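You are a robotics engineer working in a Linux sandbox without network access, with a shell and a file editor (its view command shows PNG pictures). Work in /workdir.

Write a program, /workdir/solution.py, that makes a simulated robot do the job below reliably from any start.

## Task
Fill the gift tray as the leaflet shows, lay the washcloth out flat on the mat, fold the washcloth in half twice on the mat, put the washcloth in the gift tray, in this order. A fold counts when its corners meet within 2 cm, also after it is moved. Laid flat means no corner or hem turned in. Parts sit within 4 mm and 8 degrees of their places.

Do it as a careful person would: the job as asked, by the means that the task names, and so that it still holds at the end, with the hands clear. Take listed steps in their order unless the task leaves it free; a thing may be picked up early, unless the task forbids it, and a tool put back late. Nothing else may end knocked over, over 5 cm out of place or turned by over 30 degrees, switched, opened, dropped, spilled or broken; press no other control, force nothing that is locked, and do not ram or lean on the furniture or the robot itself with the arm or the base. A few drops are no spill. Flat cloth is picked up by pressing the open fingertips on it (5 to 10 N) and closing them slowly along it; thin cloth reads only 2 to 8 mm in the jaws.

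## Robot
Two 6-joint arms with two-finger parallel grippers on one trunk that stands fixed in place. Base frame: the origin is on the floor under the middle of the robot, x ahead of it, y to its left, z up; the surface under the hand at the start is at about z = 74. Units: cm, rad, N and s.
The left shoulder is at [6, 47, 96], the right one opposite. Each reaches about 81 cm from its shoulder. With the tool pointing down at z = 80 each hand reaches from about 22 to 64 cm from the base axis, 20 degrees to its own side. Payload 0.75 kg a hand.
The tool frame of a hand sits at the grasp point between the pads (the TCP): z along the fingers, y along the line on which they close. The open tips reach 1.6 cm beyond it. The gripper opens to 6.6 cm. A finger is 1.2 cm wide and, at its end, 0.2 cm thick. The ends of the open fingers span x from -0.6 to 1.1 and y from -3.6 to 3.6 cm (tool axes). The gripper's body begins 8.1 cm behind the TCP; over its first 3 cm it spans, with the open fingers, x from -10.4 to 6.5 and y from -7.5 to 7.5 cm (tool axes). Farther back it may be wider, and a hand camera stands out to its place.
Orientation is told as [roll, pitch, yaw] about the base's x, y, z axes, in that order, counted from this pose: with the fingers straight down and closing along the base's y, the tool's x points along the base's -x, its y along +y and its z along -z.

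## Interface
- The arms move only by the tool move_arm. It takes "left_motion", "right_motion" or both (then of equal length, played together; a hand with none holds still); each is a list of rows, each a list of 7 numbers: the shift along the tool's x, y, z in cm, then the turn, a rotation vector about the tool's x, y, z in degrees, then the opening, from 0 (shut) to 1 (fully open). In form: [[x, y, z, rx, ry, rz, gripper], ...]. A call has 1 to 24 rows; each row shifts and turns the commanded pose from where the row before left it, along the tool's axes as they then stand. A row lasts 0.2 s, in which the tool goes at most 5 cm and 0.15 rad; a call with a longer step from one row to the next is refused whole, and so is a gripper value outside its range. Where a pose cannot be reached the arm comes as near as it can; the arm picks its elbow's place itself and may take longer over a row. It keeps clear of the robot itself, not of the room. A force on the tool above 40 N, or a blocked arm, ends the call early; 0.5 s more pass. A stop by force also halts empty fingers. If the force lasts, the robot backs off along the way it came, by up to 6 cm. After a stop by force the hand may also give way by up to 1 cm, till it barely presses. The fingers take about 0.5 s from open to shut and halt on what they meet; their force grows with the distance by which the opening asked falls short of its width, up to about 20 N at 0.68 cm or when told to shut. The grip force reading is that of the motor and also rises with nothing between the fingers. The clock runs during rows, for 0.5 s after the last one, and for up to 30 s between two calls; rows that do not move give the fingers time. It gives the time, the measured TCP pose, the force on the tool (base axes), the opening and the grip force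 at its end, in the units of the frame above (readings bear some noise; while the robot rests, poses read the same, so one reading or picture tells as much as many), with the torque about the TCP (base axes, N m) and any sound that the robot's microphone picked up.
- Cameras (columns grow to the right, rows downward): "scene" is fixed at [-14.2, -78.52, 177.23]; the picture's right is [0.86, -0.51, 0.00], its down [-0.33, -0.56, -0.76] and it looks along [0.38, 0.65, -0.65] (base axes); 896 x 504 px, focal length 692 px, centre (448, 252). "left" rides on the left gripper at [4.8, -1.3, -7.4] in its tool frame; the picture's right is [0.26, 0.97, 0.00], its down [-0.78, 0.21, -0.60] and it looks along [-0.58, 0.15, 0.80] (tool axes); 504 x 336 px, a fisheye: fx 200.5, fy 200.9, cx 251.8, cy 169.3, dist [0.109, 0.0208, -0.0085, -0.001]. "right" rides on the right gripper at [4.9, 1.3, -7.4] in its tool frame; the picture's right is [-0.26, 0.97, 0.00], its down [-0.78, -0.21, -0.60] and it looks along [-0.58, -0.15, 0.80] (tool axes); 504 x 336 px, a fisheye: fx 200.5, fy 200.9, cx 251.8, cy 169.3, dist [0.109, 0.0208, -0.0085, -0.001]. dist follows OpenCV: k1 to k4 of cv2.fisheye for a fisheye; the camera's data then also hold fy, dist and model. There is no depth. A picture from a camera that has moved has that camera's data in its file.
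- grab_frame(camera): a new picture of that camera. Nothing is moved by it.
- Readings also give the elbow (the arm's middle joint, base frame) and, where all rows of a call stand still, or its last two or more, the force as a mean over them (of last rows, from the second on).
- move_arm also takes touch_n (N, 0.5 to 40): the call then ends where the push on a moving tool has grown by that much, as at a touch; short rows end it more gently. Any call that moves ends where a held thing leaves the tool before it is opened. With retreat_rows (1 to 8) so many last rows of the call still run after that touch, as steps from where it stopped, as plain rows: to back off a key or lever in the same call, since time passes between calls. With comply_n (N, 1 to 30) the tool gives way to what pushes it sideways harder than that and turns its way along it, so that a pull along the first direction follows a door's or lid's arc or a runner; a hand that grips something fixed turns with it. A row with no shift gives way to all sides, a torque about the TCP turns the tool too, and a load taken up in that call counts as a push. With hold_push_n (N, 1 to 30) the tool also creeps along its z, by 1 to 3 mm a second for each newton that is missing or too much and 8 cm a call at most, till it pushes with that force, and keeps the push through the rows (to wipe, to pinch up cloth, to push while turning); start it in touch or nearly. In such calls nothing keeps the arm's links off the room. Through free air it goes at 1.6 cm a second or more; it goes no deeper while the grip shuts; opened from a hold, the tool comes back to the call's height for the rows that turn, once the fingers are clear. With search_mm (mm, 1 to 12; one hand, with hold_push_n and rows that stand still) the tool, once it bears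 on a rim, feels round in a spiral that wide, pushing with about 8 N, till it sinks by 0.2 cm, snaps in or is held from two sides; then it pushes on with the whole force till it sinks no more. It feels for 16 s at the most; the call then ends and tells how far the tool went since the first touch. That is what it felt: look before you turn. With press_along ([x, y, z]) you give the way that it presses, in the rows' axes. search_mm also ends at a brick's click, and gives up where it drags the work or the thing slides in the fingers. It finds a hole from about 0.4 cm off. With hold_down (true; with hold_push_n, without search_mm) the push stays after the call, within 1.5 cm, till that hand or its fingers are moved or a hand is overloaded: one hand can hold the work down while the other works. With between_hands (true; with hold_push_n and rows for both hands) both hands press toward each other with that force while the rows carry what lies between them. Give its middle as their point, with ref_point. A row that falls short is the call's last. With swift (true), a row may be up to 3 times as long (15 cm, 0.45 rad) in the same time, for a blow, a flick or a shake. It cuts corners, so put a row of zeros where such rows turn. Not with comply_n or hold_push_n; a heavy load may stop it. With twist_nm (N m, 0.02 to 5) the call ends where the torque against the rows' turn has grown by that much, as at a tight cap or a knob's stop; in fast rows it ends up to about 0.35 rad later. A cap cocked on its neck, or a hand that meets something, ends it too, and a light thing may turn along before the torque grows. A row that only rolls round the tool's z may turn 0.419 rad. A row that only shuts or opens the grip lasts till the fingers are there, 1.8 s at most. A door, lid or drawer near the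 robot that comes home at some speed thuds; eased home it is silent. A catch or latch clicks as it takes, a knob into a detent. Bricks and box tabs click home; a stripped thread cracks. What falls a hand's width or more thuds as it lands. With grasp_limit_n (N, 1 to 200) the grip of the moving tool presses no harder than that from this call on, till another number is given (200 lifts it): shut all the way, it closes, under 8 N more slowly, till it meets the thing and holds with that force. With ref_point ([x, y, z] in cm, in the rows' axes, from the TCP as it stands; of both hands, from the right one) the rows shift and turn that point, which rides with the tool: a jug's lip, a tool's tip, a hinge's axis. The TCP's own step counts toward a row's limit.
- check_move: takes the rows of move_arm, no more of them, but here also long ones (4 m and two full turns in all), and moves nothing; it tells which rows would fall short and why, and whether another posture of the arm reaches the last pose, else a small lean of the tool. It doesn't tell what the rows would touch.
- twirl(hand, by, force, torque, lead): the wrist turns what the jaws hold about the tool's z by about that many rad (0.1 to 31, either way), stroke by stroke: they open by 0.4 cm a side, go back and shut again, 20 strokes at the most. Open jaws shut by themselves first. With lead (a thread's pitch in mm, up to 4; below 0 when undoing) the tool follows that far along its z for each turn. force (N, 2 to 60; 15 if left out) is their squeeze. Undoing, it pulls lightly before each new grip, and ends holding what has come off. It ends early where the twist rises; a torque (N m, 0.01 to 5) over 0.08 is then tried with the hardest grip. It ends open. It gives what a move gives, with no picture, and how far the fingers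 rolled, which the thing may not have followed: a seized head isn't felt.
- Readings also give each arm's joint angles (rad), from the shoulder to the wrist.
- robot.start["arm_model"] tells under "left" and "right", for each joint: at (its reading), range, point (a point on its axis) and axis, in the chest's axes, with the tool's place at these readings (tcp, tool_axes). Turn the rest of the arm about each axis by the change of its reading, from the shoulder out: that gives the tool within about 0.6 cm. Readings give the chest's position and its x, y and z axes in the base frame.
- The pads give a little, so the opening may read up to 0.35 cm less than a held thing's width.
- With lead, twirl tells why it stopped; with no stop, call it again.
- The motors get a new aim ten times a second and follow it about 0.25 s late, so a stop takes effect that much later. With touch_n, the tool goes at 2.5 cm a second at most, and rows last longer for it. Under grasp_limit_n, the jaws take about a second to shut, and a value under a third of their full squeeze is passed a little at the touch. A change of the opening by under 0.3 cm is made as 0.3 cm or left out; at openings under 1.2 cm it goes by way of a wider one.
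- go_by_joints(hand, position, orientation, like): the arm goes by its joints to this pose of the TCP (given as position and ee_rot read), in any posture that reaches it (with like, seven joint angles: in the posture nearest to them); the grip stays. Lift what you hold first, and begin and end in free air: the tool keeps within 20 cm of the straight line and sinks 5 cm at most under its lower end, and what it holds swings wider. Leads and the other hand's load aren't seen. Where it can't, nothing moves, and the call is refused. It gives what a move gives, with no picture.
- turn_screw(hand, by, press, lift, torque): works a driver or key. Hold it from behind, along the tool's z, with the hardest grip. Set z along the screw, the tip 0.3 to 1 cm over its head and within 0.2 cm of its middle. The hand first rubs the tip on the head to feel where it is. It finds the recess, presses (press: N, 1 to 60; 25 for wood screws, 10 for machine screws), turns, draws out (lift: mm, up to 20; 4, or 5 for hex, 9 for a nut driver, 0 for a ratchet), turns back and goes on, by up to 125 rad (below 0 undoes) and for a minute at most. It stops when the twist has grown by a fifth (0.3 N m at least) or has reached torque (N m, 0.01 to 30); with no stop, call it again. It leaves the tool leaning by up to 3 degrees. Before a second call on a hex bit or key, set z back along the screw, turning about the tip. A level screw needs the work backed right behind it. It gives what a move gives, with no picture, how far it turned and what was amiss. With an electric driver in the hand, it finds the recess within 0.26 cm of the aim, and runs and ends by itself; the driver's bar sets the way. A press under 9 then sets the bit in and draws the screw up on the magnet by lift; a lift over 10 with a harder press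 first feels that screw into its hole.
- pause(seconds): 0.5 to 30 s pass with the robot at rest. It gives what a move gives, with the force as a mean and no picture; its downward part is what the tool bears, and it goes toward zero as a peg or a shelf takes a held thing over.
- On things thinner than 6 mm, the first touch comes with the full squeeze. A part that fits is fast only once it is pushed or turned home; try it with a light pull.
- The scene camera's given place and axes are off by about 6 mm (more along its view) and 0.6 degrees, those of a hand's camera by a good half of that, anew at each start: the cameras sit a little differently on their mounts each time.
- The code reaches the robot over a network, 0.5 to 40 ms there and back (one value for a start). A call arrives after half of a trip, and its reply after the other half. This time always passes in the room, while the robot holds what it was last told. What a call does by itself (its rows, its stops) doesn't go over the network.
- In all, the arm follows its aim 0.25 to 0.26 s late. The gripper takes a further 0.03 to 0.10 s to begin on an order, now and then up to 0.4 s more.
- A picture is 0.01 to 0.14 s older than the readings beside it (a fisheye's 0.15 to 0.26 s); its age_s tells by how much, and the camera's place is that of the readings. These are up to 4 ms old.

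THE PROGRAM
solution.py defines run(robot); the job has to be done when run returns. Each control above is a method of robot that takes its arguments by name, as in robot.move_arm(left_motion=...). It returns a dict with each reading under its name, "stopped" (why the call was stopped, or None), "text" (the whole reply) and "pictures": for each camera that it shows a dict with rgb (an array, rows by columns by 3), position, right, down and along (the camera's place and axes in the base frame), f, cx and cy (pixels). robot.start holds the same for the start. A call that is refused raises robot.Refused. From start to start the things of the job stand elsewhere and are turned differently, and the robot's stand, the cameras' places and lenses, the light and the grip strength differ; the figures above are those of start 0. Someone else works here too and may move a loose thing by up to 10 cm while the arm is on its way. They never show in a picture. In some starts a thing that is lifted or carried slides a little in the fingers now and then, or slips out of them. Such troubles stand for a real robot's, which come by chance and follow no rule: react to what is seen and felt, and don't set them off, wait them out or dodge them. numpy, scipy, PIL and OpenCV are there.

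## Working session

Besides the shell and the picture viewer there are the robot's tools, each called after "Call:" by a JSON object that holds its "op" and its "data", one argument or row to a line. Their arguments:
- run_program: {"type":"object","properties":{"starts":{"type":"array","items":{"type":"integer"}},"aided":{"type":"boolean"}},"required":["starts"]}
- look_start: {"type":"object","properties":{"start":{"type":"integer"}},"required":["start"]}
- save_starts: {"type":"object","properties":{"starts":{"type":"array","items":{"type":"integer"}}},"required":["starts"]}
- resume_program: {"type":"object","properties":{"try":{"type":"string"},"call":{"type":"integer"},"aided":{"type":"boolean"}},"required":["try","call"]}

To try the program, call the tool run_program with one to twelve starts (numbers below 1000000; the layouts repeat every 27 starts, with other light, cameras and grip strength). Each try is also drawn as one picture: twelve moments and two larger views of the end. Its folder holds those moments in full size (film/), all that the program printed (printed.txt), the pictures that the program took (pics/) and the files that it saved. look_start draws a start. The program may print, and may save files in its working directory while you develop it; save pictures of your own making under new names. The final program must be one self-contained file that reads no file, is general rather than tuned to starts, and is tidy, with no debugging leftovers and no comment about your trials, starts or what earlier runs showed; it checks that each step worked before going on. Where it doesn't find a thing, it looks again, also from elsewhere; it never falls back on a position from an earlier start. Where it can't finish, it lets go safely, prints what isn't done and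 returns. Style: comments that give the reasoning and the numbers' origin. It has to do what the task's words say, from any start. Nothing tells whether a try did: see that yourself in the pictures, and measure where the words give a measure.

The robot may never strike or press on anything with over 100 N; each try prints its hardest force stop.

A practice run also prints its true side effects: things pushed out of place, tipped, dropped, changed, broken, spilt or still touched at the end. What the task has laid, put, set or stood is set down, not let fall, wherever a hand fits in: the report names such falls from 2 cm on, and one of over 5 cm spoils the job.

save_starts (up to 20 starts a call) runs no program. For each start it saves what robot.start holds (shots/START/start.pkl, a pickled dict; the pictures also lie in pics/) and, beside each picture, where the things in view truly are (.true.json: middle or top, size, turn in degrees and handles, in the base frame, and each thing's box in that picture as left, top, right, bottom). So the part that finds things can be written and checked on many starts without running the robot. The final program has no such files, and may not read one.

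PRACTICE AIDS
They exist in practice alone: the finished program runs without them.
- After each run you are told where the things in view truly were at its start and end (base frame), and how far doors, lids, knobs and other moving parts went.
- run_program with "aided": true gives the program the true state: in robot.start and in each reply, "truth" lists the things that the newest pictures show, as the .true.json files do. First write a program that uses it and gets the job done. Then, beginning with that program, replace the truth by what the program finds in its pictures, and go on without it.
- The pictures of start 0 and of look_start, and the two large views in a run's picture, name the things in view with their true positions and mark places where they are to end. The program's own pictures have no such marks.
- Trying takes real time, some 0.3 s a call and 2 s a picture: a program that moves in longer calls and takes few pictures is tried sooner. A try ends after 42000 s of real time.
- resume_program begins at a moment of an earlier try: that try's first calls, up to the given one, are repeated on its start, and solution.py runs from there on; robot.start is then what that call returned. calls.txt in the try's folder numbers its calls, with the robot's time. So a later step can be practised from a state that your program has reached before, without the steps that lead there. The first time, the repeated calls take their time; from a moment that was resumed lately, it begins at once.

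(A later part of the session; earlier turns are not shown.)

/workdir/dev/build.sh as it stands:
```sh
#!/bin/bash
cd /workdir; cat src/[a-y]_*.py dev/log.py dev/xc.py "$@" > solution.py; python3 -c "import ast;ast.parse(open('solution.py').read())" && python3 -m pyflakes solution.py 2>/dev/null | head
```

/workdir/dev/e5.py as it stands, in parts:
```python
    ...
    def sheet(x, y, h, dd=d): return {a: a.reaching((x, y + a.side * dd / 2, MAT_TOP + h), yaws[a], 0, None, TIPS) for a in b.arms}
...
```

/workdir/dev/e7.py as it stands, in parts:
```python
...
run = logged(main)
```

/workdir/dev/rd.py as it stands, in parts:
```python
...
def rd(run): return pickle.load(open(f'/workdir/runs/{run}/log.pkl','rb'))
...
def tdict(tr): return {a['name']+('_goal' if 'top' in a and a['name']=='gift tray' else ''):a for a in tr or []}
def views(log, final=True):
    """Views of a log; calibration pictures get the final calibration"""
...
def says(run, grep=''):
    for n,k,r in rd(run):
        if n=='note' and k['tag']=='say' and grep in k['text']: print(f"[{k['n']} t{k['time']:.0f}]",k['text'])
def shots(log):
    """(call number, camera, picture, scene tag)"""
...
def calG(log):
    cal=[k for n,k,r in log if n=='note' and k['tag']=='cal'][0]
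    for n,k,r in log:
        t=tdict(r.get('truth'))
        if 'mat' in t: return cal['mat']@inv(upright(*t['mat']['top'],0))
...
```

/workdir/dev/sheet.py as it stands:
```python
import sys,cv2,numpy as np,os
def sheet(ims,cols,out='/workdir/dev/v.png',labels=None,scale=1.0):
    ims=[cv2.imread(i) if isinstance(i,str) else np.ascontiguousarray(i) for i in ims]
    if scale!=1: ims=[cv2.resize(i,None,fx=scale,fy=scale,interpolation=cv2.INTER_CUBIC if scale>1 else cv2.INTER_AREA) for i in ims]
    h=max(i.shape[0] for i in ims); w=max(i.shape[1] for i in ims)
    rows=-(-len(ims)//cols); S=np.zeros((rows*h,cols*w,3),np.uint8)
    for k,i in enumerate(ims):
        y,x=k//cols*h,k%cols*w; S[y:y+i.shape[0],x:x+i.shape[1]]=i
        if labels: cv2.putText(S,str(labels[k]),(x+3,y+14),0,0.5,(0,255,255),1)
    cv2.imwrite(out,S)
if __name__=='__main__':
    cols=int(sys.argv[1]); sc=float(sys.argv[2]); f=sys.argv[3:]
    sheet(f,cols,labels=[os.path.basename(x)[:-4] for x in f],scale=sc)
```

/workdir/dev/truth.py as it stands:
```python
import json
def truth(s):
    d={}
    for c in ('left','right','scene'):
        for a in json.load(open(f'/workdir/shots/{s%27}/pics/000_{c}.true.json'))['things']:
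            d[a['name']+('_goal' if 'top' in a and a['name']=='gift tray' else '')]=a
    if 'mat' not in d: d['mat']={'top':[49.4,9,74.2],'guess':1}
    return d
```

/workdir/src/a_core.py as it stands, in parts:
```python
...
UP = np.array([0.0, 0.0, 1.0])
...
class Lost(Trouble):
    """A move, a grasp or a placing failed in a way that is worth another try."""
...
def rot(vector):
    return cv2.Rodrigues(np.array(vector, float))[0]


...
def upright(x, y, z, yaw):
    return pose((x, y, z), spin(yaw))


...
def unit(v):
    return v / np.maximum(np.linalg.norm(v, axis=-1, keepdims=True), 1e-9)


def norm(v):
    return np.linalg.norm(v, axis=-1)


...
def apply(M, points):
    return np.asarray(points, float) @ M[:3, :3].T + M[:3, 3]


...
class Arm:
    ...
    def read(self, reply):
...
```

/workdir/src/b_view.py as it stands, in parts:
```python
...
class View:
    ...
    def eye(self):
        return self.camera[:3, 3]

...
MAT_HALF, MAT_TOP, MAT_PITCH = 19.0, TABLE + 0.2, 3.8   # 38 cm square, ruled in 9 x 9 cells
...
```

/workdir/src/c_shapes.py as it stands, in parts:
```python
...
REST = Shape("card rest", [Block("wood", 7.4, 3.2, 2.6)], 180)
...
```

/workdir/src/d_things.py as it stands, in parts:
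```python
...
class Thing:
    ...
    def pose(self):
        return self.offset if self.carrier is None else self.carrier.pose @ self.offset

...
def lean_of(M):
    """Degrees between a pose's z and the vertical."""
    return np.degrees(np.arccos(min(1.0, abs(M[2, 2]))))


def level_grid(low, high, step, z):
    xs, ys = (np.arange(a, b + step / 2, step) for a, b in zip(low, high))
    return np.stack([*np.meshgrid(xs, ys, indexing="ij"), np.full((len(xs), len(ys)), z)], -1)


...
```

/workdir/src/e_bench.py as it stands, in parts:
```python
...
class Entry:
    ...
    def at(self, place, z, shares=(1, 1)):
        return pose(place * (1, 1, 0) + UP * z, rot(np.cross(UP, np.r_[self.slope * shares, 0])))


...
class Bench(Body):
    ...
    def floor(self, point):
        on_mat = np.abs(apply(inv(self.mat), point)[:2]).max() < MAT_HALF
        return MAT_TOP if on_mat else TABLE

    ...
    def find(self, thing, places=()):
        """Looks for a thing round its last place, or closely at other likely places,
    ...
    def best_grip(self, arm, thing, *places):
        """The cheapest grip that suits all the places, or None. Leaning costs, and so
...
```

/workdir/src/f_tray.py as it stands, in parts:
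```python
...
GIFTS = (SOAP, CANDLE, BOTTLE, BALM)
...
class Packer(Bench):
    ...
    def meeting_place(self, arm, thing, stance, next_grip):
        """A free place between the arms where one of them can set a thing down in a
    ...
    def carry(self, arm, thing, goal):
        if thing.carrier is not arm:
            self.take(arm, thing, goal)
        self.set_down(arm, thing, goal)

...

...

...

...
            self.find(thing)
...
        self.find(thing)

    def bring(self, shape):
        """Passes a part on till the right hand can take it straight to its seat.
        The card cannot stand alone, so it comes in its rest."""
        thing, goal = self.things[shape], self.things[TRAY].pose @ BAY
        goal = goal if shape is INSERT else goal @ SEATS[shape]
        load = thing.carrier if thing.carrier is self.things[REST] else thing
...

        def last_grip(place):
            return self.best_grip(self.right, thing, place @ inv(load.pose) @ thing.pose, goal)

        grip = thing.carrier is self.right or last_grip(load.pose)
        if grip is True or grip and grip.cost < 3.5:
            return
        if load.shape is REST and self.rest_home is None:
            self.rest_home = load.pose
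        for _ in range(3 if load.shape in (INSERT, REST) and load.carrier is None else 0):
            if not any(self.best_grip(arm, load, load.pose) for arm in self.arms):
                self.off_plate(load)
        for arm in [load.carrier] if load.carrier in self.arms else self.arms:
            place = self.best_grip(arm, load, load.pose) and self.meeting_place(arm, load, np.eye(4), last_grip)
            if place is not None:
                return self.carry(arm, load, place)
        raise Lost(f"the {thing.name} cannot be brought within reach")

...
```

```bash
cd /workdir
python3 - <<'EOF'
p='src/f_tray.py'; s=open(p).read()
s=s.replace('''    def bring(self, shape):''','''    def stand_up(self, thing):
        """Stands a fallen gift up. The hand has to lean by 45 degrees before and after,
        so a gift that lies among other things is first laid down in the open."""
        def erect(place):
            middle = apply(place, thing.shape.middle)
            turn = rot(unit(np.cross(place[:3, 2], UP)) * np.arccos(place[2, 2]))
            return pose((*middle[:2], self.floor(middle)), turn @ place[:3, :3])

        def next_grip(place):
            return self.best_grip(self.right, thing, place, erect(place))

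        if thing.carrier is not None or not next_grip(thing.pose):
            stance = max(thing.shape.stances, key=lambda M: abs(M[2, :3] @ thing.pose[2, :3]))
            if stance[2, :3] @ thing.pose[2, :3] < 0:   # it lies on the opposite side
                stance = stance @ upright(0, 0, 0, 180)
            arms = [arm for arm in (self.right, self.left) if self.best_grip(arm, thing, thing.pose)]
            place = self.meeting_place(arms[0], thing, stance, next_grip) if arms else None
            if place is None:
                raise Lost(f"the fallen {thing.name} cannot be gripped")
            self.carry(arms[0], thing, place)
            self.find(thing)
        self.carry(self.right, thing, erect(thing.pose))
        self.find(thing)

    def bring(self, shape):''')
s=s.replace('''        load = thing.carrier if thing.carrier is self.things[REST] else thing

''','''        load = thing.carrier if thing.carrier is self.things[REST] else thing
        if shape in GIFTS and lean_of(thing.pose) > 60 and thing.carrier not in self.arms:
            self.stand_up(thing)

''')
open(p,'w').write(s)
EOF
dev/build.sh dev/e7.py; for ly in ct bt lt st cb; do echo $ly; LY=$ly timeout 100 python3 dev/t_mock7.py 2 6 13 2>&1 | cut -c1-300; done
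```

```text
ct
2 LYING [-3. -6.] at [ 35. -52.] EXC Trouble('the candle could not be handled') t 117 cpu 4 ['LOST the fallen candle cannot be gripped', 'LOST the fallen candle cannot be gripped']
6 LYING [ 1. -5.] at [ 45. -46.] EXC Trouble('the candle could not be handled') t 123 cpu 3 ['LOST the fallen candle cannot be gripped', 'LOST the fallen candle cannot be gripped']
13 LYING [-6. -4.] at [ 38. -42.] EXC Trouble('the candle could not be handled') t 123 cpu 4 ['LOST the fallen candle cannot be gripped', 'LOST the fallen candle cannot be gripped']
bt
2 LYING [-3. -6.] at [ 34. -53.] r:bottle >35,-6,-25 r:bottle/4.7 >38,-8,-25 r:bottle (5,4) EXC Trouble('done') t 189 cpu 12 []
6 LYING [ 1. -5.] at [ 47. -47.] EXC Trouble('the bottle could not be handled') t 145 cpu 4 ['LOST the fallen bottle cannot be gripped', 'LOST the fallen bottle cannot be gripped']
13 LYING [-6.  3.] at [ 35. -32.] EXC Trouble('the bottle could not be handled') t 146 cpu 5 ['LOST the fallen bottle cannot be gripped', 'LOST the fallen bottle cannot be gripped']
lt
2 LYING [-3. -6.] at [ 35. -52.] r:lip ba >35,-7,-25 r:lip ba/4.7 >38,-8,-25 r:lip ba (5,4) EXC Trouble('done') t 207 cpu 15 []
6 LYING [ 1. -5.] at [ 47. -46.] r:lip ba >41,-13,158 r:lip ba/4.7 >38,-12,158 r:lip ba (5,4) EXC Trouble('done') t 219 cpu 15 []
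13 LYING [5. 2.] at [ 47. -42.] r:lip ba >44,-10,134 r:lip ba/4.7 >42,-8,134 r:lip ba (5,4) EXC Trouble('done') t 225 cpu 18 []
st
2 LYING [-3. -6.] at [ 37. -47.] r:soap >37,-6,35 r:soap/4.7 >38,-8,35 r:soap (0,10) EXC Trouble('done') t 146 cpu 11 []
6 LYING [-1. -2.] at [ 43. -43.] r:soap >40,-13,-110 r:soap/4.7 >38,-12,-110 r:soap (0,10) EXC Trouble('done') t 161 cpu 17 []
13 LYING [-6. -4.] at [ 36. -40.] r:soap >36,-7,67 r:soap/4.7 >38,-8,67 r:soap (0,10) EXC Trouble('done') t 155 cpu 18 []
cb
2 LYING [-7. 18.] at [ 31. -28.] r:candle/0.6 >36,-7,-25 r:candle/4.7 >38,-8,-25 r:candle (0,4) EXC Trouble('done') t 164 cpu 11 []
6 LYING [ 1. 19.] at [ 37. -24.] r:candle >44,-10,128 r:candle/4.7 >42,-8,128 r:candle (-0,4) EXC Trouble('done') t 174 cpu 12 []
13 LYING [10. 21.] at [ 60. -24.] EXC Trouble('the candle could not be handled') t 123 cpu 4 ['LOST the fallen candle cannot be gripped', 'LOST the fallen candle cannot be gripped']
```

```bash
cd /workdir; cp solution.py /tmp/sol_mock.py; (timeout 570 python3 dev/t_mock7.py 1 4 5 8 9 12 13 14 17 18 19 20 21 22 23 24 25 26 > /tmp/mock_all.txt 2>&1 &) ; cat dev/e5.py dev/e6.py; python3 - <<'EOF'
exec(open('/workdir/dev/truth.py').read())
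print(truth(13)['washcloth']); print(truth(13)['gift tray_goal'])
EOF
```

```text
def pinch(b, arm, point, yaw, opening, force=6, z=0.6, hover=7):
    point = np.array([point[0], point[1], MAT_TOP + z])
    M = arm.reaching(point, yaw, 0, None, TIPS)
    if arm.solve(raised(M, hover)) is None or arm.solve(M) is None: raise Trouble(f'pinch {arm.name} {point} {yaw}')
    b.move(arm, raised(M, hover), opening=opening); b.look(arm)
    b.move(arm, raised(M, 0.8), speed=12); b.creep(arm, raised(M, 0.8), TIPS, 0.3, 1)
    b.push(arm, force, 7); p = apply(arm.tool, TIPS); f = arm.force.copy()
    b.push(arm, force, 1, 0, grasp_limit_n=200)
    say('pinch', arm.name, 'off', p - point, 'F', f[2], 'w', arm.width, 'tilt', np.degrees(np.arccos(-M[2, 2])).round())
    return M
def overview(b, centre, tag):
    L, R = b.arms
    b.move_both({a: [viewing(a, centre + [0, a.side * 6, 0], 38, a.azimuth(centre), 22)] for a in b.arms}, openings={L: 6.6, R: 6.6})
    b.look(L); b.look(R)
    return scene(b, tag)
def park(b, a): b.move(a, a.reaching((28, a.side * 36, 104), -a.side * 60, 20))
def flat2(v): return unit(v * [1, 1, 0])
def outward(C, k): return flat2(flat2(C[k] - C[(k + 1) % 4]) + flat2(C[k] - C[k - 1]))
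def hang_lay(b, a, M, k, yaw, turn, zone, tag):
    o = b.right if a is b.left else b.left
    A, B = zone + [14.5, a.side * 15.5, 0], zone + [-14.5, -a.side * 15, 0]; d = unit(B - A)
    top = np.array([A[0] - 6, A[1] - a.side * 1, 115.5])
    b.move(a, raised(M, 3), speed=8); b.look(a)
    p = apply(M, TIPS)
    b.move(a, a.reaching(p + (top - p) * [0.3, 0.3, 0.6], yaw, 0, None, TIPS), a.reaching(top, yaw, 0, None, TIPS), speed=15)
    b.move(o, viewing(o, top - UP * 23, 36, o.azimuth(top), 60, 8))
    b.pause(0.8); b.look(a); b.look(o); C = np.roll(scene(b, tag + 'hang', False), -k, axis=0); grip = apply(a.tool, TIPS)
    def side(C): return bearing((C[1] + C[3]) / 2 - C[2])
    say(tag, 'hang', (C - grip).round(0).tolist(), 'w', a.width, 'open rel yaw', wrap(side(C) - yaw).round())
    az = a.azimuth(zone)
    want = yaw + wrap(bearing(-d) + turn - side(C)); yaw = az + np.clip(wrap(want - az), -145, 145)
    b.move(a, a.reaching(top, yaw, 0, None, TIPS)); b.pause(0.8); b.look(a); b.look(o)
    C = np.roll(scene(b, tag + 'turned', False), -k, axis=0); say(tag, 'open rel back', wrap(side(C) - bearing(-d)).round(), 'wanted', turn)
    park(b, o)
    def at(s, h): return a.reaching(A + d * s + UP * h, yaw, 0, None, TIPS)
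    b.move(a, at(0, 39), at(6, 33), at(22, 17), speed=14); scene(b, tag + 'half', False)
    b.move(a, at(38, 4), at(42, 1.2), speed=14); scene(b, tag + 'laid', False); b.look(a)
    b.grip(a, 3); b.move(a, at(43.5, 3), at(43.5, 12), speed=12)
    return overview(b, zone, tag)
def tip(b, a, C, k, c=0.5, w=4):
    out = outward(C, k); yaw = near(bearing(out) + 90, a.azimuth(C[k]))
    return pinch(b, a, C[k] - out * c, yaw, w), yaw
def main(robot):
    b = start_aided(robot); L, R = b.arms; lay = layout()
    var = {1: 0, 2: 1, 13: 2, 16: 3, 18: 4, 20: 5, 22: 6, 26: 7, 4: 8, 24: 9}[lay]; say('variant', var)
    mx, my = MAT[:2, 3]; cx = min(mx, max(mx - 3, 39.4))
    zone = np.array([39, np.clip(my, -3, 7) + 1, MAT_TOP])
    centre = apply(G, LOG.truth['washcloth']['centre'])
    b.move_both({L: [viewing(L, centre, 30, L.azimuth(centre))], R: [R.reaching((28, -36, 104), 60, 20)]}); b.look(L)
    C = scene(b, 'heap', False); k = 1
    out = flat2(C[k] - centre); yaw = near(bearing(out) + 90, L.azimuth(C[k]))
    M = pinch(b, L, C[k] - out * 1.0, yaw, 4.5)
    if L.width < 0.15: M = pinch(b, L, C[k] - out * 3.0, yaw, 5.5)
    C = hang_lay(b, L, M, k, yaw, 0, zone, 'A')
    turns = [(0, 180, 0), (0, 90, 0), (180, 0, 0), (0, 0, 0)][var % 4]
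    for i, turn in enumerate(turns):
        if i == 2 and LOG.truth['washcloth']['lies_open'] > 0.7: break
        k = int(np.argmax(C @ [1, 1, 0])); park(b, R)
        M, yaw = tip(b, L, C, k)
        if L.width < 0.15: b.move(L, raised(M, 8)); C = scene(b, 'again'); M, yaw = tip(b, L, C, k, 1.5)
        C = hang_lay(b, L, M, k, yaw, turn, zone, 'BCD'[i])
    if LOG.truth['washcloth']['lies_open'] < 0.6: return
    # ---- two-hand lay from the near edge
    i = min(range(4), key=lambda i: C[i][0] + C[i - 1][0]); kl, kr = sorted((i, (i - 1) % 4), key=lambda j: -C[j][1])
    yaws = {}
    for a, k in ((L, kl), (R, kr)):
        C = scene(b, 'before', False); M, yaws[a] = tip(b, a, C, k); b.move(a, raised(M, 1.5), speed=8); b.look(a)
    yaws = {a: near(-a.side * 45 if wrap(yaws[a] + a.side * 45, 180) ** 2 < 45 ** 2 else a.side * 45, yaws[a]) for a in b.arms}
    say('yaws', list(yaws.values())); d = 26.5
    def sheet(x, y, h, dd=d): return {a: a.reaching((x, y + a.side * dd / 2, MAT_TOP + h), yaws[a], 0, None, TIPS) for a in b.arms}
    def go(pts, speed): S = [sheet(*p) for p in pts]; return b.move_both({a: [s[a] for s in S] for a in b.arms}, speed)
    go([(32, zone[1], 16, d - 1), (cx + 4, my, 31), (cx + 13, my, 31)], 15); b.pause(0.8); scene(b, 'sheet', False); say('w', L.width, R.width, L.force, R.force)
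    go([(cx + 16, my, 28), (cx + 12, my, 24), (cx - 9, my, 3.5), (cx - 12, my, 1.0)], 12); scene(b, 'laid'); b.look(L); b.look(R)
    b.grip([L, R], 3); go([(cx - 13, my, 3, d + 2), (cx - 13, my, 12, d + 6)], 10)
    mid = np.array([cx, my, MAT_TOP]); C = overview(b, mid, 'flat')
    if LOG.truth['washcloth']['lies_open'] < 0.85: return
    # ---- fold 1
    c, w = [(0.5, 4), (0.7, 3), (1.0, 3.5)][var % 3]
    mid = C.mean(0); idx = {(int(np.sign(p[0] - mid[0])), int(np.sign(p[1] - mid[1]))): i for i, p in enumerate(C)}
    paths = {}; got = {}
    for a in b.arms:
        C = scene(b, 'before'); M, yaws[a] = tip(b, a, C, idx[1, a.side], c, w); b.move(a, raised(M, 1.0), speed=8); b.look(a); got[a] = apply(M, TIPS)
    C = scene(b, 'picked')
    for a in b.arms:
        k = idx[-1, a.side]; p0, p1 = got[a], C[k] - outward(C, k) * (c + w / 2); p0[2] = p1[2] = MAT_TOP
        say('corner in tool', apply(inv(a.tool @ pose(TIPS)), C[idx[1, a.side]]))
        paths[a] = [a.reaching(p0 + s * (p1 - p0) + UP * h, yaws[a] - a.side * 90 * min(1, s * 1.2), 0, None, TIPS) for s, h in ((0.15, 6), (0.35, 10.5), (0.55, 12), (0.8, 8), (1, 3), (1, 1.3))]
    b.move_both(paths, 12); scene(b, 'over'); b.look(L); b.look(R); say('w', L.width, R.width)
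    b.grip([L, R], 3); scene(b, 'opened'); b.move_both({a: [shifted(a.tool, [-1, a.side, 2.5]), shifted(a.tool, [-1, a.side, 10])] for a in b.arms}, 10)
    C = overview(b, mid - [7, 0, 0], 'fold1'); say('gaps', [(C[idx[1, s]] - C[idx[-1, s]]).round(1) for s in (1, -1)])
    # ---- fold 2
    a = L if my > -5 else R
    c, w, along = [(1.5, 4, 7), (1.5, 4, 4.5), (2.2, 5.5, 6), (0.7, 4, 6)][var // 2 % 4]
    e0 = (C[idx[1, a.side]] + C[idx[-1, a.side]]) / 2; e1 = (C[idx[1, -a.side]] + C[idx[-1, -a.side]]) / 2
    u = flat2(e1 - e0); v = np.cross(u, UP) * -a.side
    p0, p1 = e0 + u * c + v * along, e1 - u * (c + w / 2) + v * along; p0[2] = p1[2] = MAT_TOP
    yaw = near(bearing(u) + 90, 0)
    o = R if a is L else L; park(b, o)
    M = pinch(b, a, p0, yaw, w, 7, 1.0); b.move(a, raised(M, 2), speed=8); b.look(a); scene(b, 'picked2')
    b.move(a, *[a.reaching(p0 + s * (p1 - p0) + UP * h, yaw, 0, None, TIPS) for s, h in ((0.15, 6), (0.35, 10.5), (0.55, 12))], speed=12); scene(b, 'mid2'); b.look(a)
    b.move(a, *[a.reaching(p0 + s * (p1 - p0) + UP * h, yaw, 0, None, TIPS) for s, h in ((0.8, 8.5), (1, 4), (1, 2.2))], speed=12); scene(b, 'over2'); b.look(a)
    b.grip(a, 3.5); b.move(a, shifted(a.tool, u + UP * 2.5), shifted(a.tool, u + UP * 10), speed=10)
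    mid = e1 - u * 7 + v * 7.5; C = overview(b, mid, 'fold2'); say('spread', max(norm(p - q) for p in C for q in C))
    # ---- carry
    park(b, L)
    if var % 3 == 0: out = unit(u - v); p = C.mean(0) - out * 2.0
    elif var % 3 == 1: out = -v; p = C.mean(0) - u * 4 + v * 1.8
    else: out = -u; p = (e0 + e1) / 2 + u * 2.0 + v * 7.5
    yaw = near(bearing(out) + 90, R.azimuth(p))
    M = pinch(b, R, p, yaw, 6, 8, 1.6); b.move(R, raised(M, 2), speed=8); b.look(R); p[2] = MAT_TOP
    def at(s, h): return R.reaching(p + out * s + UP * h, yaw, 0, None, TIPS)
    b.move(R, at(-8, 10), at(-12, 24), speed=12); scene(b, 'lifted'); b.look(R)
    b.move(R, at(-16, 19), at(-3, 5), at(-2, 1.5), speed=10); b.grip(R, 5); b.move(R, at(-1, 12), speed=10)
    C = overview(b, mid, 'carried'); say('spread', max(norm(p - q) for p in C for q in C))
run = logged(main)
import re
def main(robot):
    b = start_aided(robot); L, R = b.arms; lay = layout()
    if lay == 3:
        b.move(R, R.reaching((35, -50, 104), 0, 0))
        b.move(L, L.reaching((38, 20, 90), 0, 0))
        for y in (40, 12, -8):
            for z in (74.6, 77, 81):
                for tilt, lean in ((0, 0), (20, 180), (15, -60)):
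                    if (z != 74.6 and (y != 12 or tilt)): continue
                    out = []
                    for yaw in range(-180, 180, 30):
                        M = L.hand((33, y, z), yaw, tilt, lean, TIPS); q = L.solve(M)
                        if q is None: out.append('--'); continue
                        rows = [r for r in b.line(L, L.aim, q, 4)]; N = L.nominal(q)
                        rows += [np.r_[N[:3, :3].T @ [-0.75, 0, 0], 0, 0, 0]] * 20
                        r = robot.check_move(left_motion=[[*map(float, w[:3]), *map(float, np.degrees(w[3:])), 0.6] for w in rows])
                        if yaw == 0 and y == 40 and not tilt: say(r['text'][:600])
                        m = re.search(r'rows? (\d+)', r['text'])
                        out.append('%.1f' % (33 - 0.75 * (int(m.group(1)) - 5)) + ('b' if 'body' in r['text'] else '?') if m else 'ok')
                    say(y, z, tilt, lean, ' '.join(out))
    T = G @ TP('gift tray'); d = np.array([0, -1.0, 0])
    # grip the wall where the line through the middle along d leaves the tray
    loc = T[:3, :3].T @ d; s = min(10.3 / abs(loc[0] + 1e-9), 13.5 / abs(loc[1] + 1e-9)); p = loc * s
    along = 90 if abs(abs(p[0]) - 10.3) < 1e-3 else 0
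    P = apply(T, p); P[2] = 75.1; yaw = near(yaw_of(T) + along, R.azimuth(P))
    M = R.reaching(P, yaw, 0, None, TIPS)
    b.move(R, raised(M, 12), opening=2.4); b.look(R); b.move(R, M, speed=10); b.grip(R, 0); say('w', R.width, R.force)
    b.move(R, shifted(M, d * 12), speed=6, free=False); say('F', R.force, (R.tool - shifted(M, d * 12))[:3, 3]); b.look(R)
    b.grip(R, 2.4); b.move(R, raised(shifted(M, d * 12), 15)); b.look(R); b.robot.grab_frame(camera='scene')
    say(to_six(inv(T) @ G @ TP('gift tray')))
run = logged(main)
{'name': 'washcloth', 'centre': [50.8, 29.9, 76.1], 'corners': [[45.4, 20.2, 75.5], [60.4, 26.0, 74.3], [57.4, 42.2, 75.4], [48.0, 38.6, 74.8]], 'top_z': 80.0, 'own_corners': [[48.9, 31.4, 74.3], [45.4, 20.2, 75.5], [60.4, 26.0, 74.3], [57.8, 38.4, 74.3]], 'lies_open': 0.31, 'box': [320, 243, 484, 341]}
{'name': 'gift tray', 'top': [50.9, -40.8, 74.5], 'size': [19.6, 19.4], 'yaw': -20.0}
```

```bash
cd /workdir; cat dev/show.py; python3 - <<'EOF'
exec(open('/workdir/dev/rd.py').read())
log=rd('007_start13'); print([(n,c[0],t) for n,c,p,t in shots(log)][12:])
says('007_start13')
EOF
```

```text
exec(open('/workdir/dev/rd.py').read())
# usage: show.py cols scale run:n,n,n run:n ...   (pictures at or just before call n)
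cols=int(sys.argv[1]); sc=float(sys.argv[2]); ims=[]; lab=[]
for a in sys.argv[3:]:
    run,ns=a.split(':'); S=shots(rd(run))
    for n in ns.split(','):
        if '-' in n: lo,hi=map(int,n.split('-')); L=[s for s in S if lo<=s[0]<=hi]
        else: L=[[s for s in S if s[0]<=int(n)][-1]]
        for s in L: ims.append(cv2.resize(s[2]['rgb'][:,:,::-1],(504,336))); lab.append(f'{run[-7:]} {s[0]} {s[1][0]} {s[3]}')
sheet(ims,cols,labels=lab,scale=sc)
[(27, 'l', ''), (28, 's', 'heap'), (31, 'l', ''), (37, 'l', ''), (41, 'l', ''), (42, 'r', ''), (43, 's', 'Ahang'), (46, 'l', ''), (47, 'r', ''), (48, 's', 'Aturned'), (52, 's', 'Ahalf'), (55, 's', 'Alaid'), (56, 'l', ''), (61, 'l', ''), (62, 'r', ''), (63, 's', 'A'), (67, 'l', ''), (73, 'l', ''), (77, 'l', ''), (78, 'r', ''), (79, 's', 'Bhang'), (82, 'l', ''), (83, 'r', ''), (84, 's', 'Bturned'), (88, 's', 'Bhalf'), (91, 's', 'Blaid'), (92, 'l', ''), (97, 'l', ''), (98, 'r', ''), (99, 's', 'B'), (103, 'l', ''), (110, 's', 'again'), (113, 'l', ''), (120, 'l', ''), (124, 'l', ''), (125, 'r', ''), (126, 's', 'Chang'), (130, 'l', ''), (131, 'r', ''), (132, 's', 'Cturned'), (136, 's', 'Chalf'), (139, 's', 'Claid'), (140, 'l', ''), (145, 'l', ''), (146, 'r', ''), (147, 's', 'C'), (151, 'l', ''), (158, 'l', ''), (162, 'l', ''), (163, 'r', ''), (164, 's', 'Dhang'), (167, 'l', ''), (168, 'r', ''), (169, 's', 'Dturned'), (173, 's', 'Dhalf'), (176, 's', 'Dlaid'), (177, 'l', ''), (182, 'l', ''), (183, 'r', ''), (184, 's', 'D'), (185, 's', 'before'), (188, 'l', ''), (195, 'l', ''), (196, 's', 'before'), (199, 'r', ''), (206, 'r', ''), (209, 's', 'sheet'), (212, 's', 'laid'), (213, 'l', ''), (214, 'r', ''), (219, 'l', ''), (220, 'r', ''), (221, 's', 'flat'), (222, 's', 'before'), (225, 'l', ''), (232, 'l', ''), (233, 's', 'before'), (236, 'r',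 ''), (243, 'r', ''), (244, 's', 'picked'), (248, 's', 'over'), (249, 'l', ''), (250, 'r', ''), (253, 's', 'opened'), (257, 'l', ''), (258, 'r', ''), (259, 's', 'fold1'), (263, 'l', ''), (270, 'l', ''), (271, 's', 'picked2'), (274, 's', 'mid2'), (275, 'l', ''), (278, 's', 'over2'), (279, 'l', ''), (284, 'l', ''), (285, 'r', ''), (286, 's', 'fold2'), (290, 'r', ''), (297, 'r', ''), (300, 's', 'lifted'), (301, 'r', ''), (307, 'l', ''), (308, 'r', ''), (309, 's', 'carried')]
[24 t22] variant 2
[34 t35] pinch left off [-0.13  0.11  0.29] F 7.4 w 0.37 tilt 0.0
[43 t45] A hang [[-1.0, -1.0, -1.0], [-6.0, -5.0, -19.0], [6.0, 3.0, -37.0], [-3.0, -0.0, -28.0]] w 0.37 open rel yaw -121.0
[48 t52] A open rel back -29.0 wanted 0
[63 t73] A [[2.9, 3.7, 1.1], [-17.2, -17.7, 0.3], [-5.0, 3.6, 5.1], [1.8, 7.8, 0.3]] 0.38
[70 t83] pinch left off [ 0.24 -0.13 -0.14] F 7.6 w 0.39 tilt 0.0
[79 t94] B hang [[0.0, 0.0, -0.0], [2.0, -2.0, -0.0], [5.0, -8.0, -27.0], [-9.0, 10.0, -26.0]] w 0.37 open rel yaw 146.0
[84 t99] B open rel back -57.0 wanted 180
[99 t120] B [[6.5, -3.5, 0.4], [4.4, 14.3, 0.3], [2.0, -4.4, 0.7], [-18.1, -17.1, 1.1]] 0.5
[107 t131] pinch left off [ 1.14 -0.4   0.4 ] F 1.3 w 0.0 tilt 0.0
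[110 t134] again [[6.5, -3.5, 0.4], [4.3, 14.4, 0.3], [2.0, -4.4, 0.7], [-18.1, -17.1, 1.1]] 0.5
[117 t141] pinch left off [-0.14 -0.04 -0.48] F 8.9 w 0.37 tilt 0.0
[126 t152] C hang [[-0.0, 0.0, 0.0], [-4.0, -6.0, -26.0], [-3.0, 4.0, -40.0], [-4.0, 5.0, -26.0]] w 0.36 open rel yaw -98.0
[132 t160] C open rel back -164.0 wanted 0
[147 t181] C [[-3.8, -1.6, 0.3], [-19.0, -15.1, 0.3], [-9.0, -5.9, 0.3], [5.0, 15.5, 0.9]] 0.63
[155 t192] pinch left off [ 0.61 -0.18 -0.29] F 7.6 w 0.24 tilt 0.0
[164 t203] D hang [[-1.0, 1.0, 1.0], [-3.0, 4.0, -21.0], [0.0, -4.0, -38.0], [2.0, 0.0, -29.0]] w 0.22 open rel yaw 125.0
[169 t206] D open rel back -14.0 wanted 0
[174 t218] SHORT ["left hand out of reach, approached as far as the arm can: row 11 (row 11: the arm would meet the robot's body; short by 0.5 cm and 0.0 rad)"]
[184 t226] D [[2.9, -13.5, 0.4], [5.1, 15.7, 0.7], [-3.9, 11.8, 0.8], [-18.9, -12.8, 0.8]] 0.71
[192 t236] pinch left off [ 0.58 -0.77 -0.03] F 2.7 w 0.2 tilt 0.0
[203 t248] pinch right off [ 0.45  0.41 -0.38] F 12.0 w 0.24 tilt 0.0
[206 t250] yaws [np.float64(45.0), np.float64(135.0)]
[209 t256] w 0.19 0.22 [-2.5 -0.2 -0.2] [-3.1 -1.7 -1.3]
[212 t262] laid [[10.4, -15.6, 0.3], [12.0, 13.5, 0.6], [-13.7, 12.7, 1.4], [-14.4, -12.6, 1.8]] 0.91
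[221 t270] flat [[10.4, -15.6, 0.3], [12.0, 13.4, 0.6], [-16.6, 14.8, 1.2], [-19.2, -13.6, 1.2]] 0.98
[222 t270] before [[10.4, -15.6, 0.3], [12.0, 13.4, 0.6], [-16.6, 14.8, 1.2], [-19.2, -13.6, 1.2]] 0.98
[229 t280] pinch left off [ 0.22  0.03 -0.36] F 7.6 w 0.37 tilt 4.0
[233 t282] before [[10.8, -15.0, 0.3], [11.1, 12.8, 0.6], [-15.7, 15.9, 1.1], [-18.8, -13.3, 1.3]] 0.99
[240 t291] pinch right off [ 0.6   0.46 -0.18] F 7.3 w 0.26 tilt 10.0
[244 t293] picked [[9.4, -14.2, 0.4], [11.1, 12.9, 0.7], [-16.0, 15.4, 1.1], [-17.3, -14.0, 1.3]] 0.98
[244 t293] corner in tool [-0.03  0.13 -0.28]
[244 t293] corner in tool [0.1  0.   0.01]
[248 t300] over [[-14.8, -12.1, 1.9], [-14.2, 13.1, 1.3], [-16.7, 15.6, 0.3], [-16.8, -14.1, 0.5]] 0.46
[250 t300] w 0.36 0.24
[253 t308] opened [[-13.9, -11.9, 1.3], [-12.9, 14.1, 3.2], [-17.1, 15.8, 0.3], [-17.4, -13.5, 0.8]] 0.48
[259 t314] fold1 [[-20.0, -12.2, 0.1], [-20.0, 16.4, 0.8], [-17.3, 15.9, 0.3], [-17.4, -13.5, 0.8]] 0.55
[259 t314] gaps [array([-2.7,  0.5,  0.5]), array([-2.7,  1.3, -0.7])]
[267 t330] pinch left off [ 0.69 -0.83 -0.35] F 3.1 w 0.68 tilt 0.0
[271 t332] picked2 [[-19.8, -10.6, 0.1], [-19.4, 18.0, 1.8], [-17.2, 16.7, 0.3], [-17.1, -11.7, 0.8]] 0.51
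[274 t336] mid2 [[-19.8, -10.5, 0.1], [-18.2, 5.8, 12.4], [-19.2, 16.5, 1.1], [-17.1, -11.6, 0.8]] 0.38
[278 t340] over2 [[-19.8, -10.5, 0.1], [-19.1, -6.0, 3.2], [-23.4, 5.9, -0.1], [-17.1, -11.6, 0.8]] 0.33
[286 t348] fold2 [[-19.8, -10.4, 0.1], [-19.8, -10.4, 4.9], [-23.5, 5.9, -0.2], [-17.1, -11.5, 0.6]] 0.34
[286 t348] spread 18.533483212823217
[294 t360] pinch right off [ 0.36  0.05 -0.55] F 8.2 w 1.31 tilt 0.0
[300 t366] lifted [[-17.2, -13.2, 11.4], [-16.3, -15.1, 8.1], [-19.5, -7.9, 14.8], [-6.2, -11.3, 3.6]] 0.16
[309 t377] carried [[-16.4, -10.6, 0.3], [-16.0, -15.4, 0.3], [-19.7, 1.4, 0.3], [-5.5, -15.5, 1.0]] 0.34
[309 t377] spread 22.13797642062165
```

```bash
cd /workdir; python3 dev/show.py 4 0.9 007_start13:27,61,97,145,146,182,183,188,219,220,225,232,249,257,258,263
```

```text
(no output)
```

View /workdir/dev/v.png

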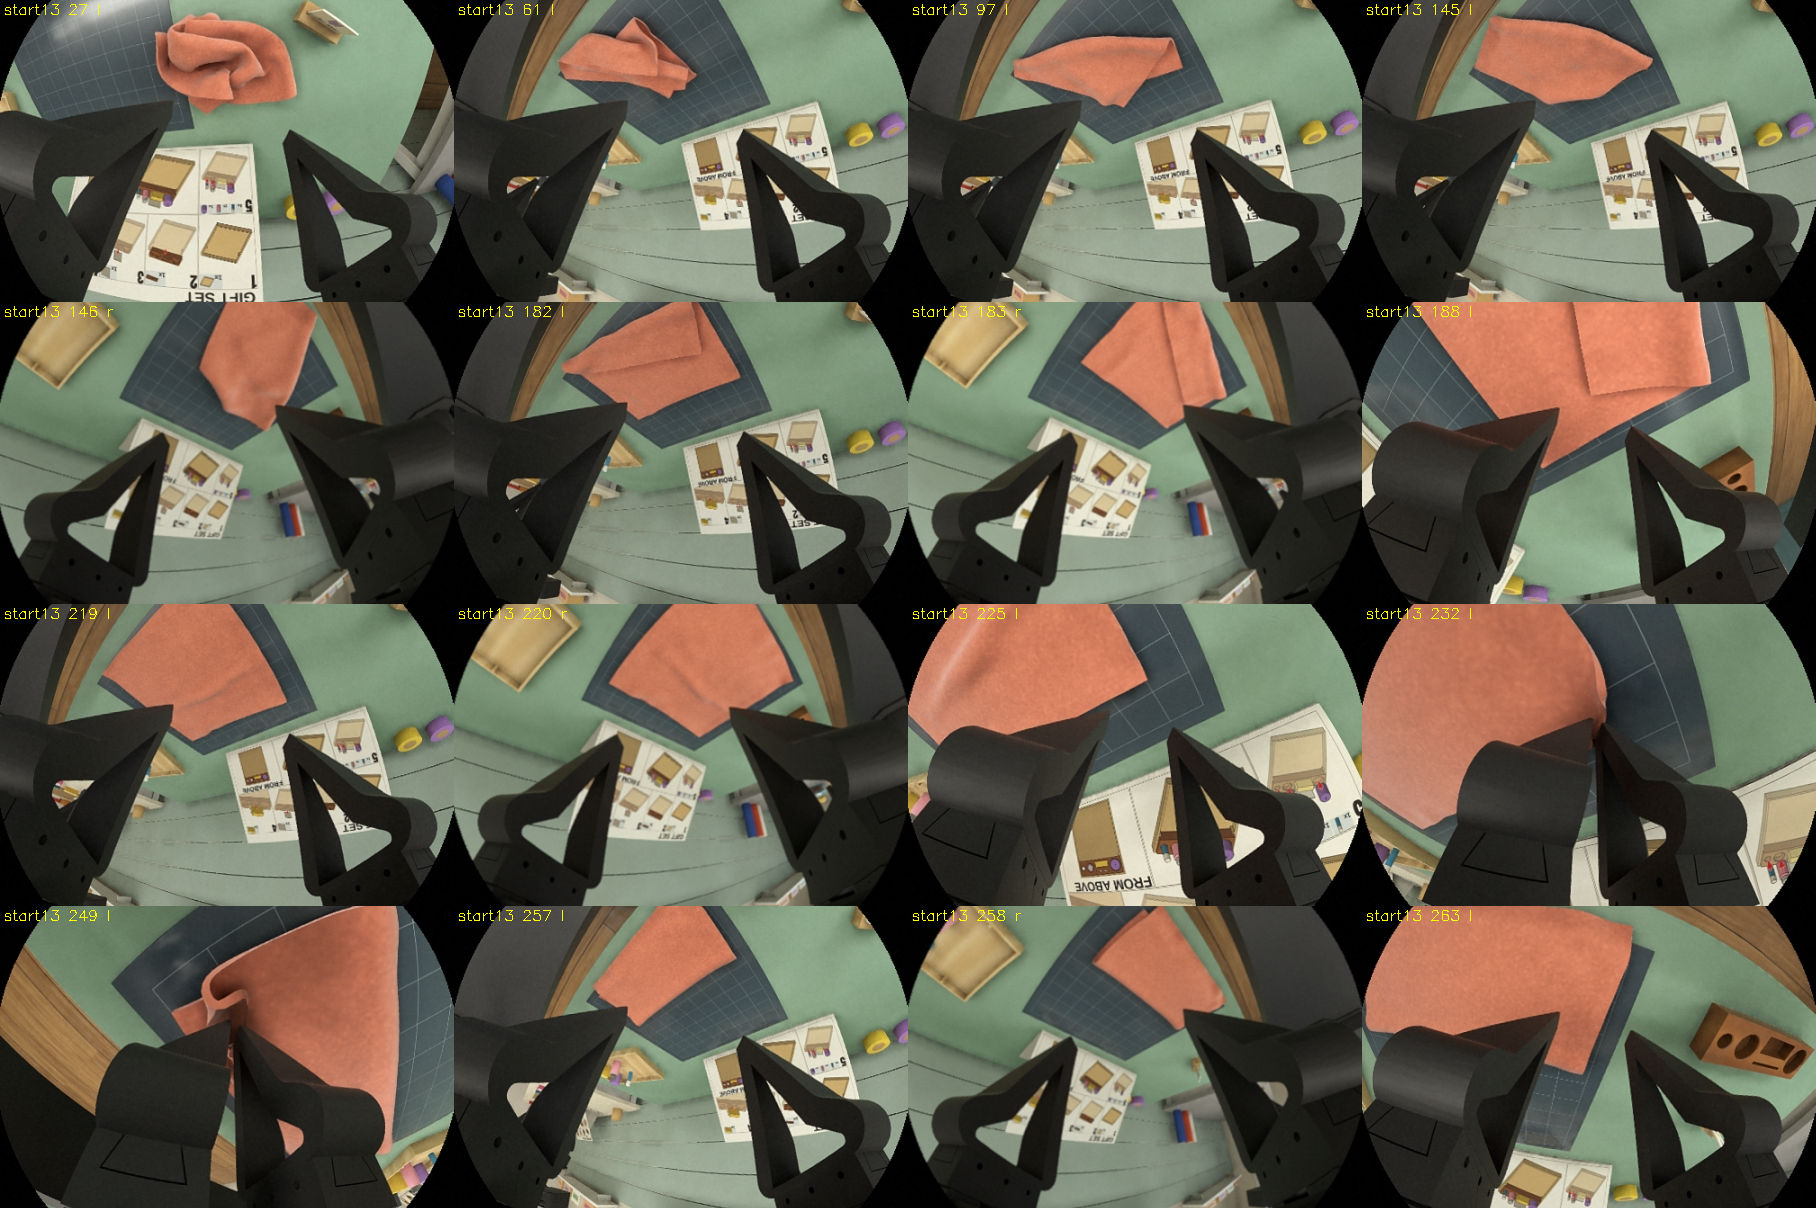

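```bash
cd /workdir; cat /tmp/mock_all.txt | cut -c1-200 | grep -v "\[\]$" ; cat > dev/t_plan.py <<'EOF'
exec(open('/workdir/dev/rd.py').read())
def states(run):
    log=rd(run); G=calG(log); V={v.n:v for v in views(log)}; out=[]; n=0; tr={}
    mat=[k for nm,k,r in log if nm=='note' and k['tag']=='cal'][0]['mat']
    for nm,k,r in log:
        if nm not in('note','start'): n+=1
        tr={**tr,**tdict(r.get('truth'))}
        if nm=='note' and k['tag']=='scene' and k['name'] in ('A','B','C','D','flat','fold1','fold2','carried') and n-1 in V and n-2 in V:
            out.append((f"{run[-2:]}{k['name']} {tr['washcloth']['lies_open']}",[V[n-2],V[n-1]],apply(G,tr['washcloth']['own_corners']),mat))
    return out
def mosaic(vs,c,half=24,res=0.2):
    g=level_grid(c[:2]-half,c[:2]+half,res,MAT_TOP+0.3)[::-1,::-1]
    w=[v.at(v.clear,g)*(1e-3+(v.eye[2]-MAT_TOP)/norm(g-v.eye))**8 for v in vs]
    best=np.argmax(w,0); im=np.zeros(g.shape,np.uint8)
    for i,v in enumerate(vs): im[(best==i)&(w[i]>0)]=v.at(v.rgb[:,:,::-1],g)[(best==i)&(w[i]>0)]
    px=lambda p:(int((c[1]+half-p[1])/res),int((c[0]+half-p[0])/res))
    return im,px
if __name__=='__main__':
    ims=[];lab=[]
    for r in sys.argv[1:]:
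        for name,vs,C,mat in states(r):
            im,px=mosaic(vs,np.r_[(C.min(0)+C.max(0))[:2]/2])
            for i,p in enumerate(C): cv2.circle(im,px(p),3,(255,255,0) if p[2]<MAT_TOP+0.5 else (0,255,255),1)
            ims.append(im); lab.append(name)
    sheet(ims,8,labels=lab,scale=1.0)
EOF
python3 dev/t_plan.py 007_start{1,13,16,18,2,20,22,24,26,4}
```

```text
14 shift [ 0. -8.] r:tray l:insert >30,0,78 r:insert (-0,-4) l:card r/0.6 >30,0,-71 r:card (0,4) r:soap (0,10) r:candle (0,4) r:bottle (5,4) r:lip ba (5,4) l:card r >32,42,-71 push 31.9>29.5 t 198 cpu
17 shift [ 0. -8.] r:tray l:card r >30,0,-81 push 24.7>29.2 l:insert/0.6 >42,0,-98 r:insert/0.7 (-5,-4h) r:card (0,-4) r:soap (0,10) r:candle (0,4) r:bottle (5,4) r:lip ba (5,4) l:card r >34,35,-81 t 
18 shift [10. -3.] r:tray l:card r >30,0,-62 push 24.6>29.0 l:insert/0.7 >42,0,69 r:insert/0.8 (-5,-4) r:card (0,-4) r:soap (0,-4) r:candle (-5,-4) r:bottle (0,4) r:lip ba (0,-4) l:card r >38,42,-62 t
```

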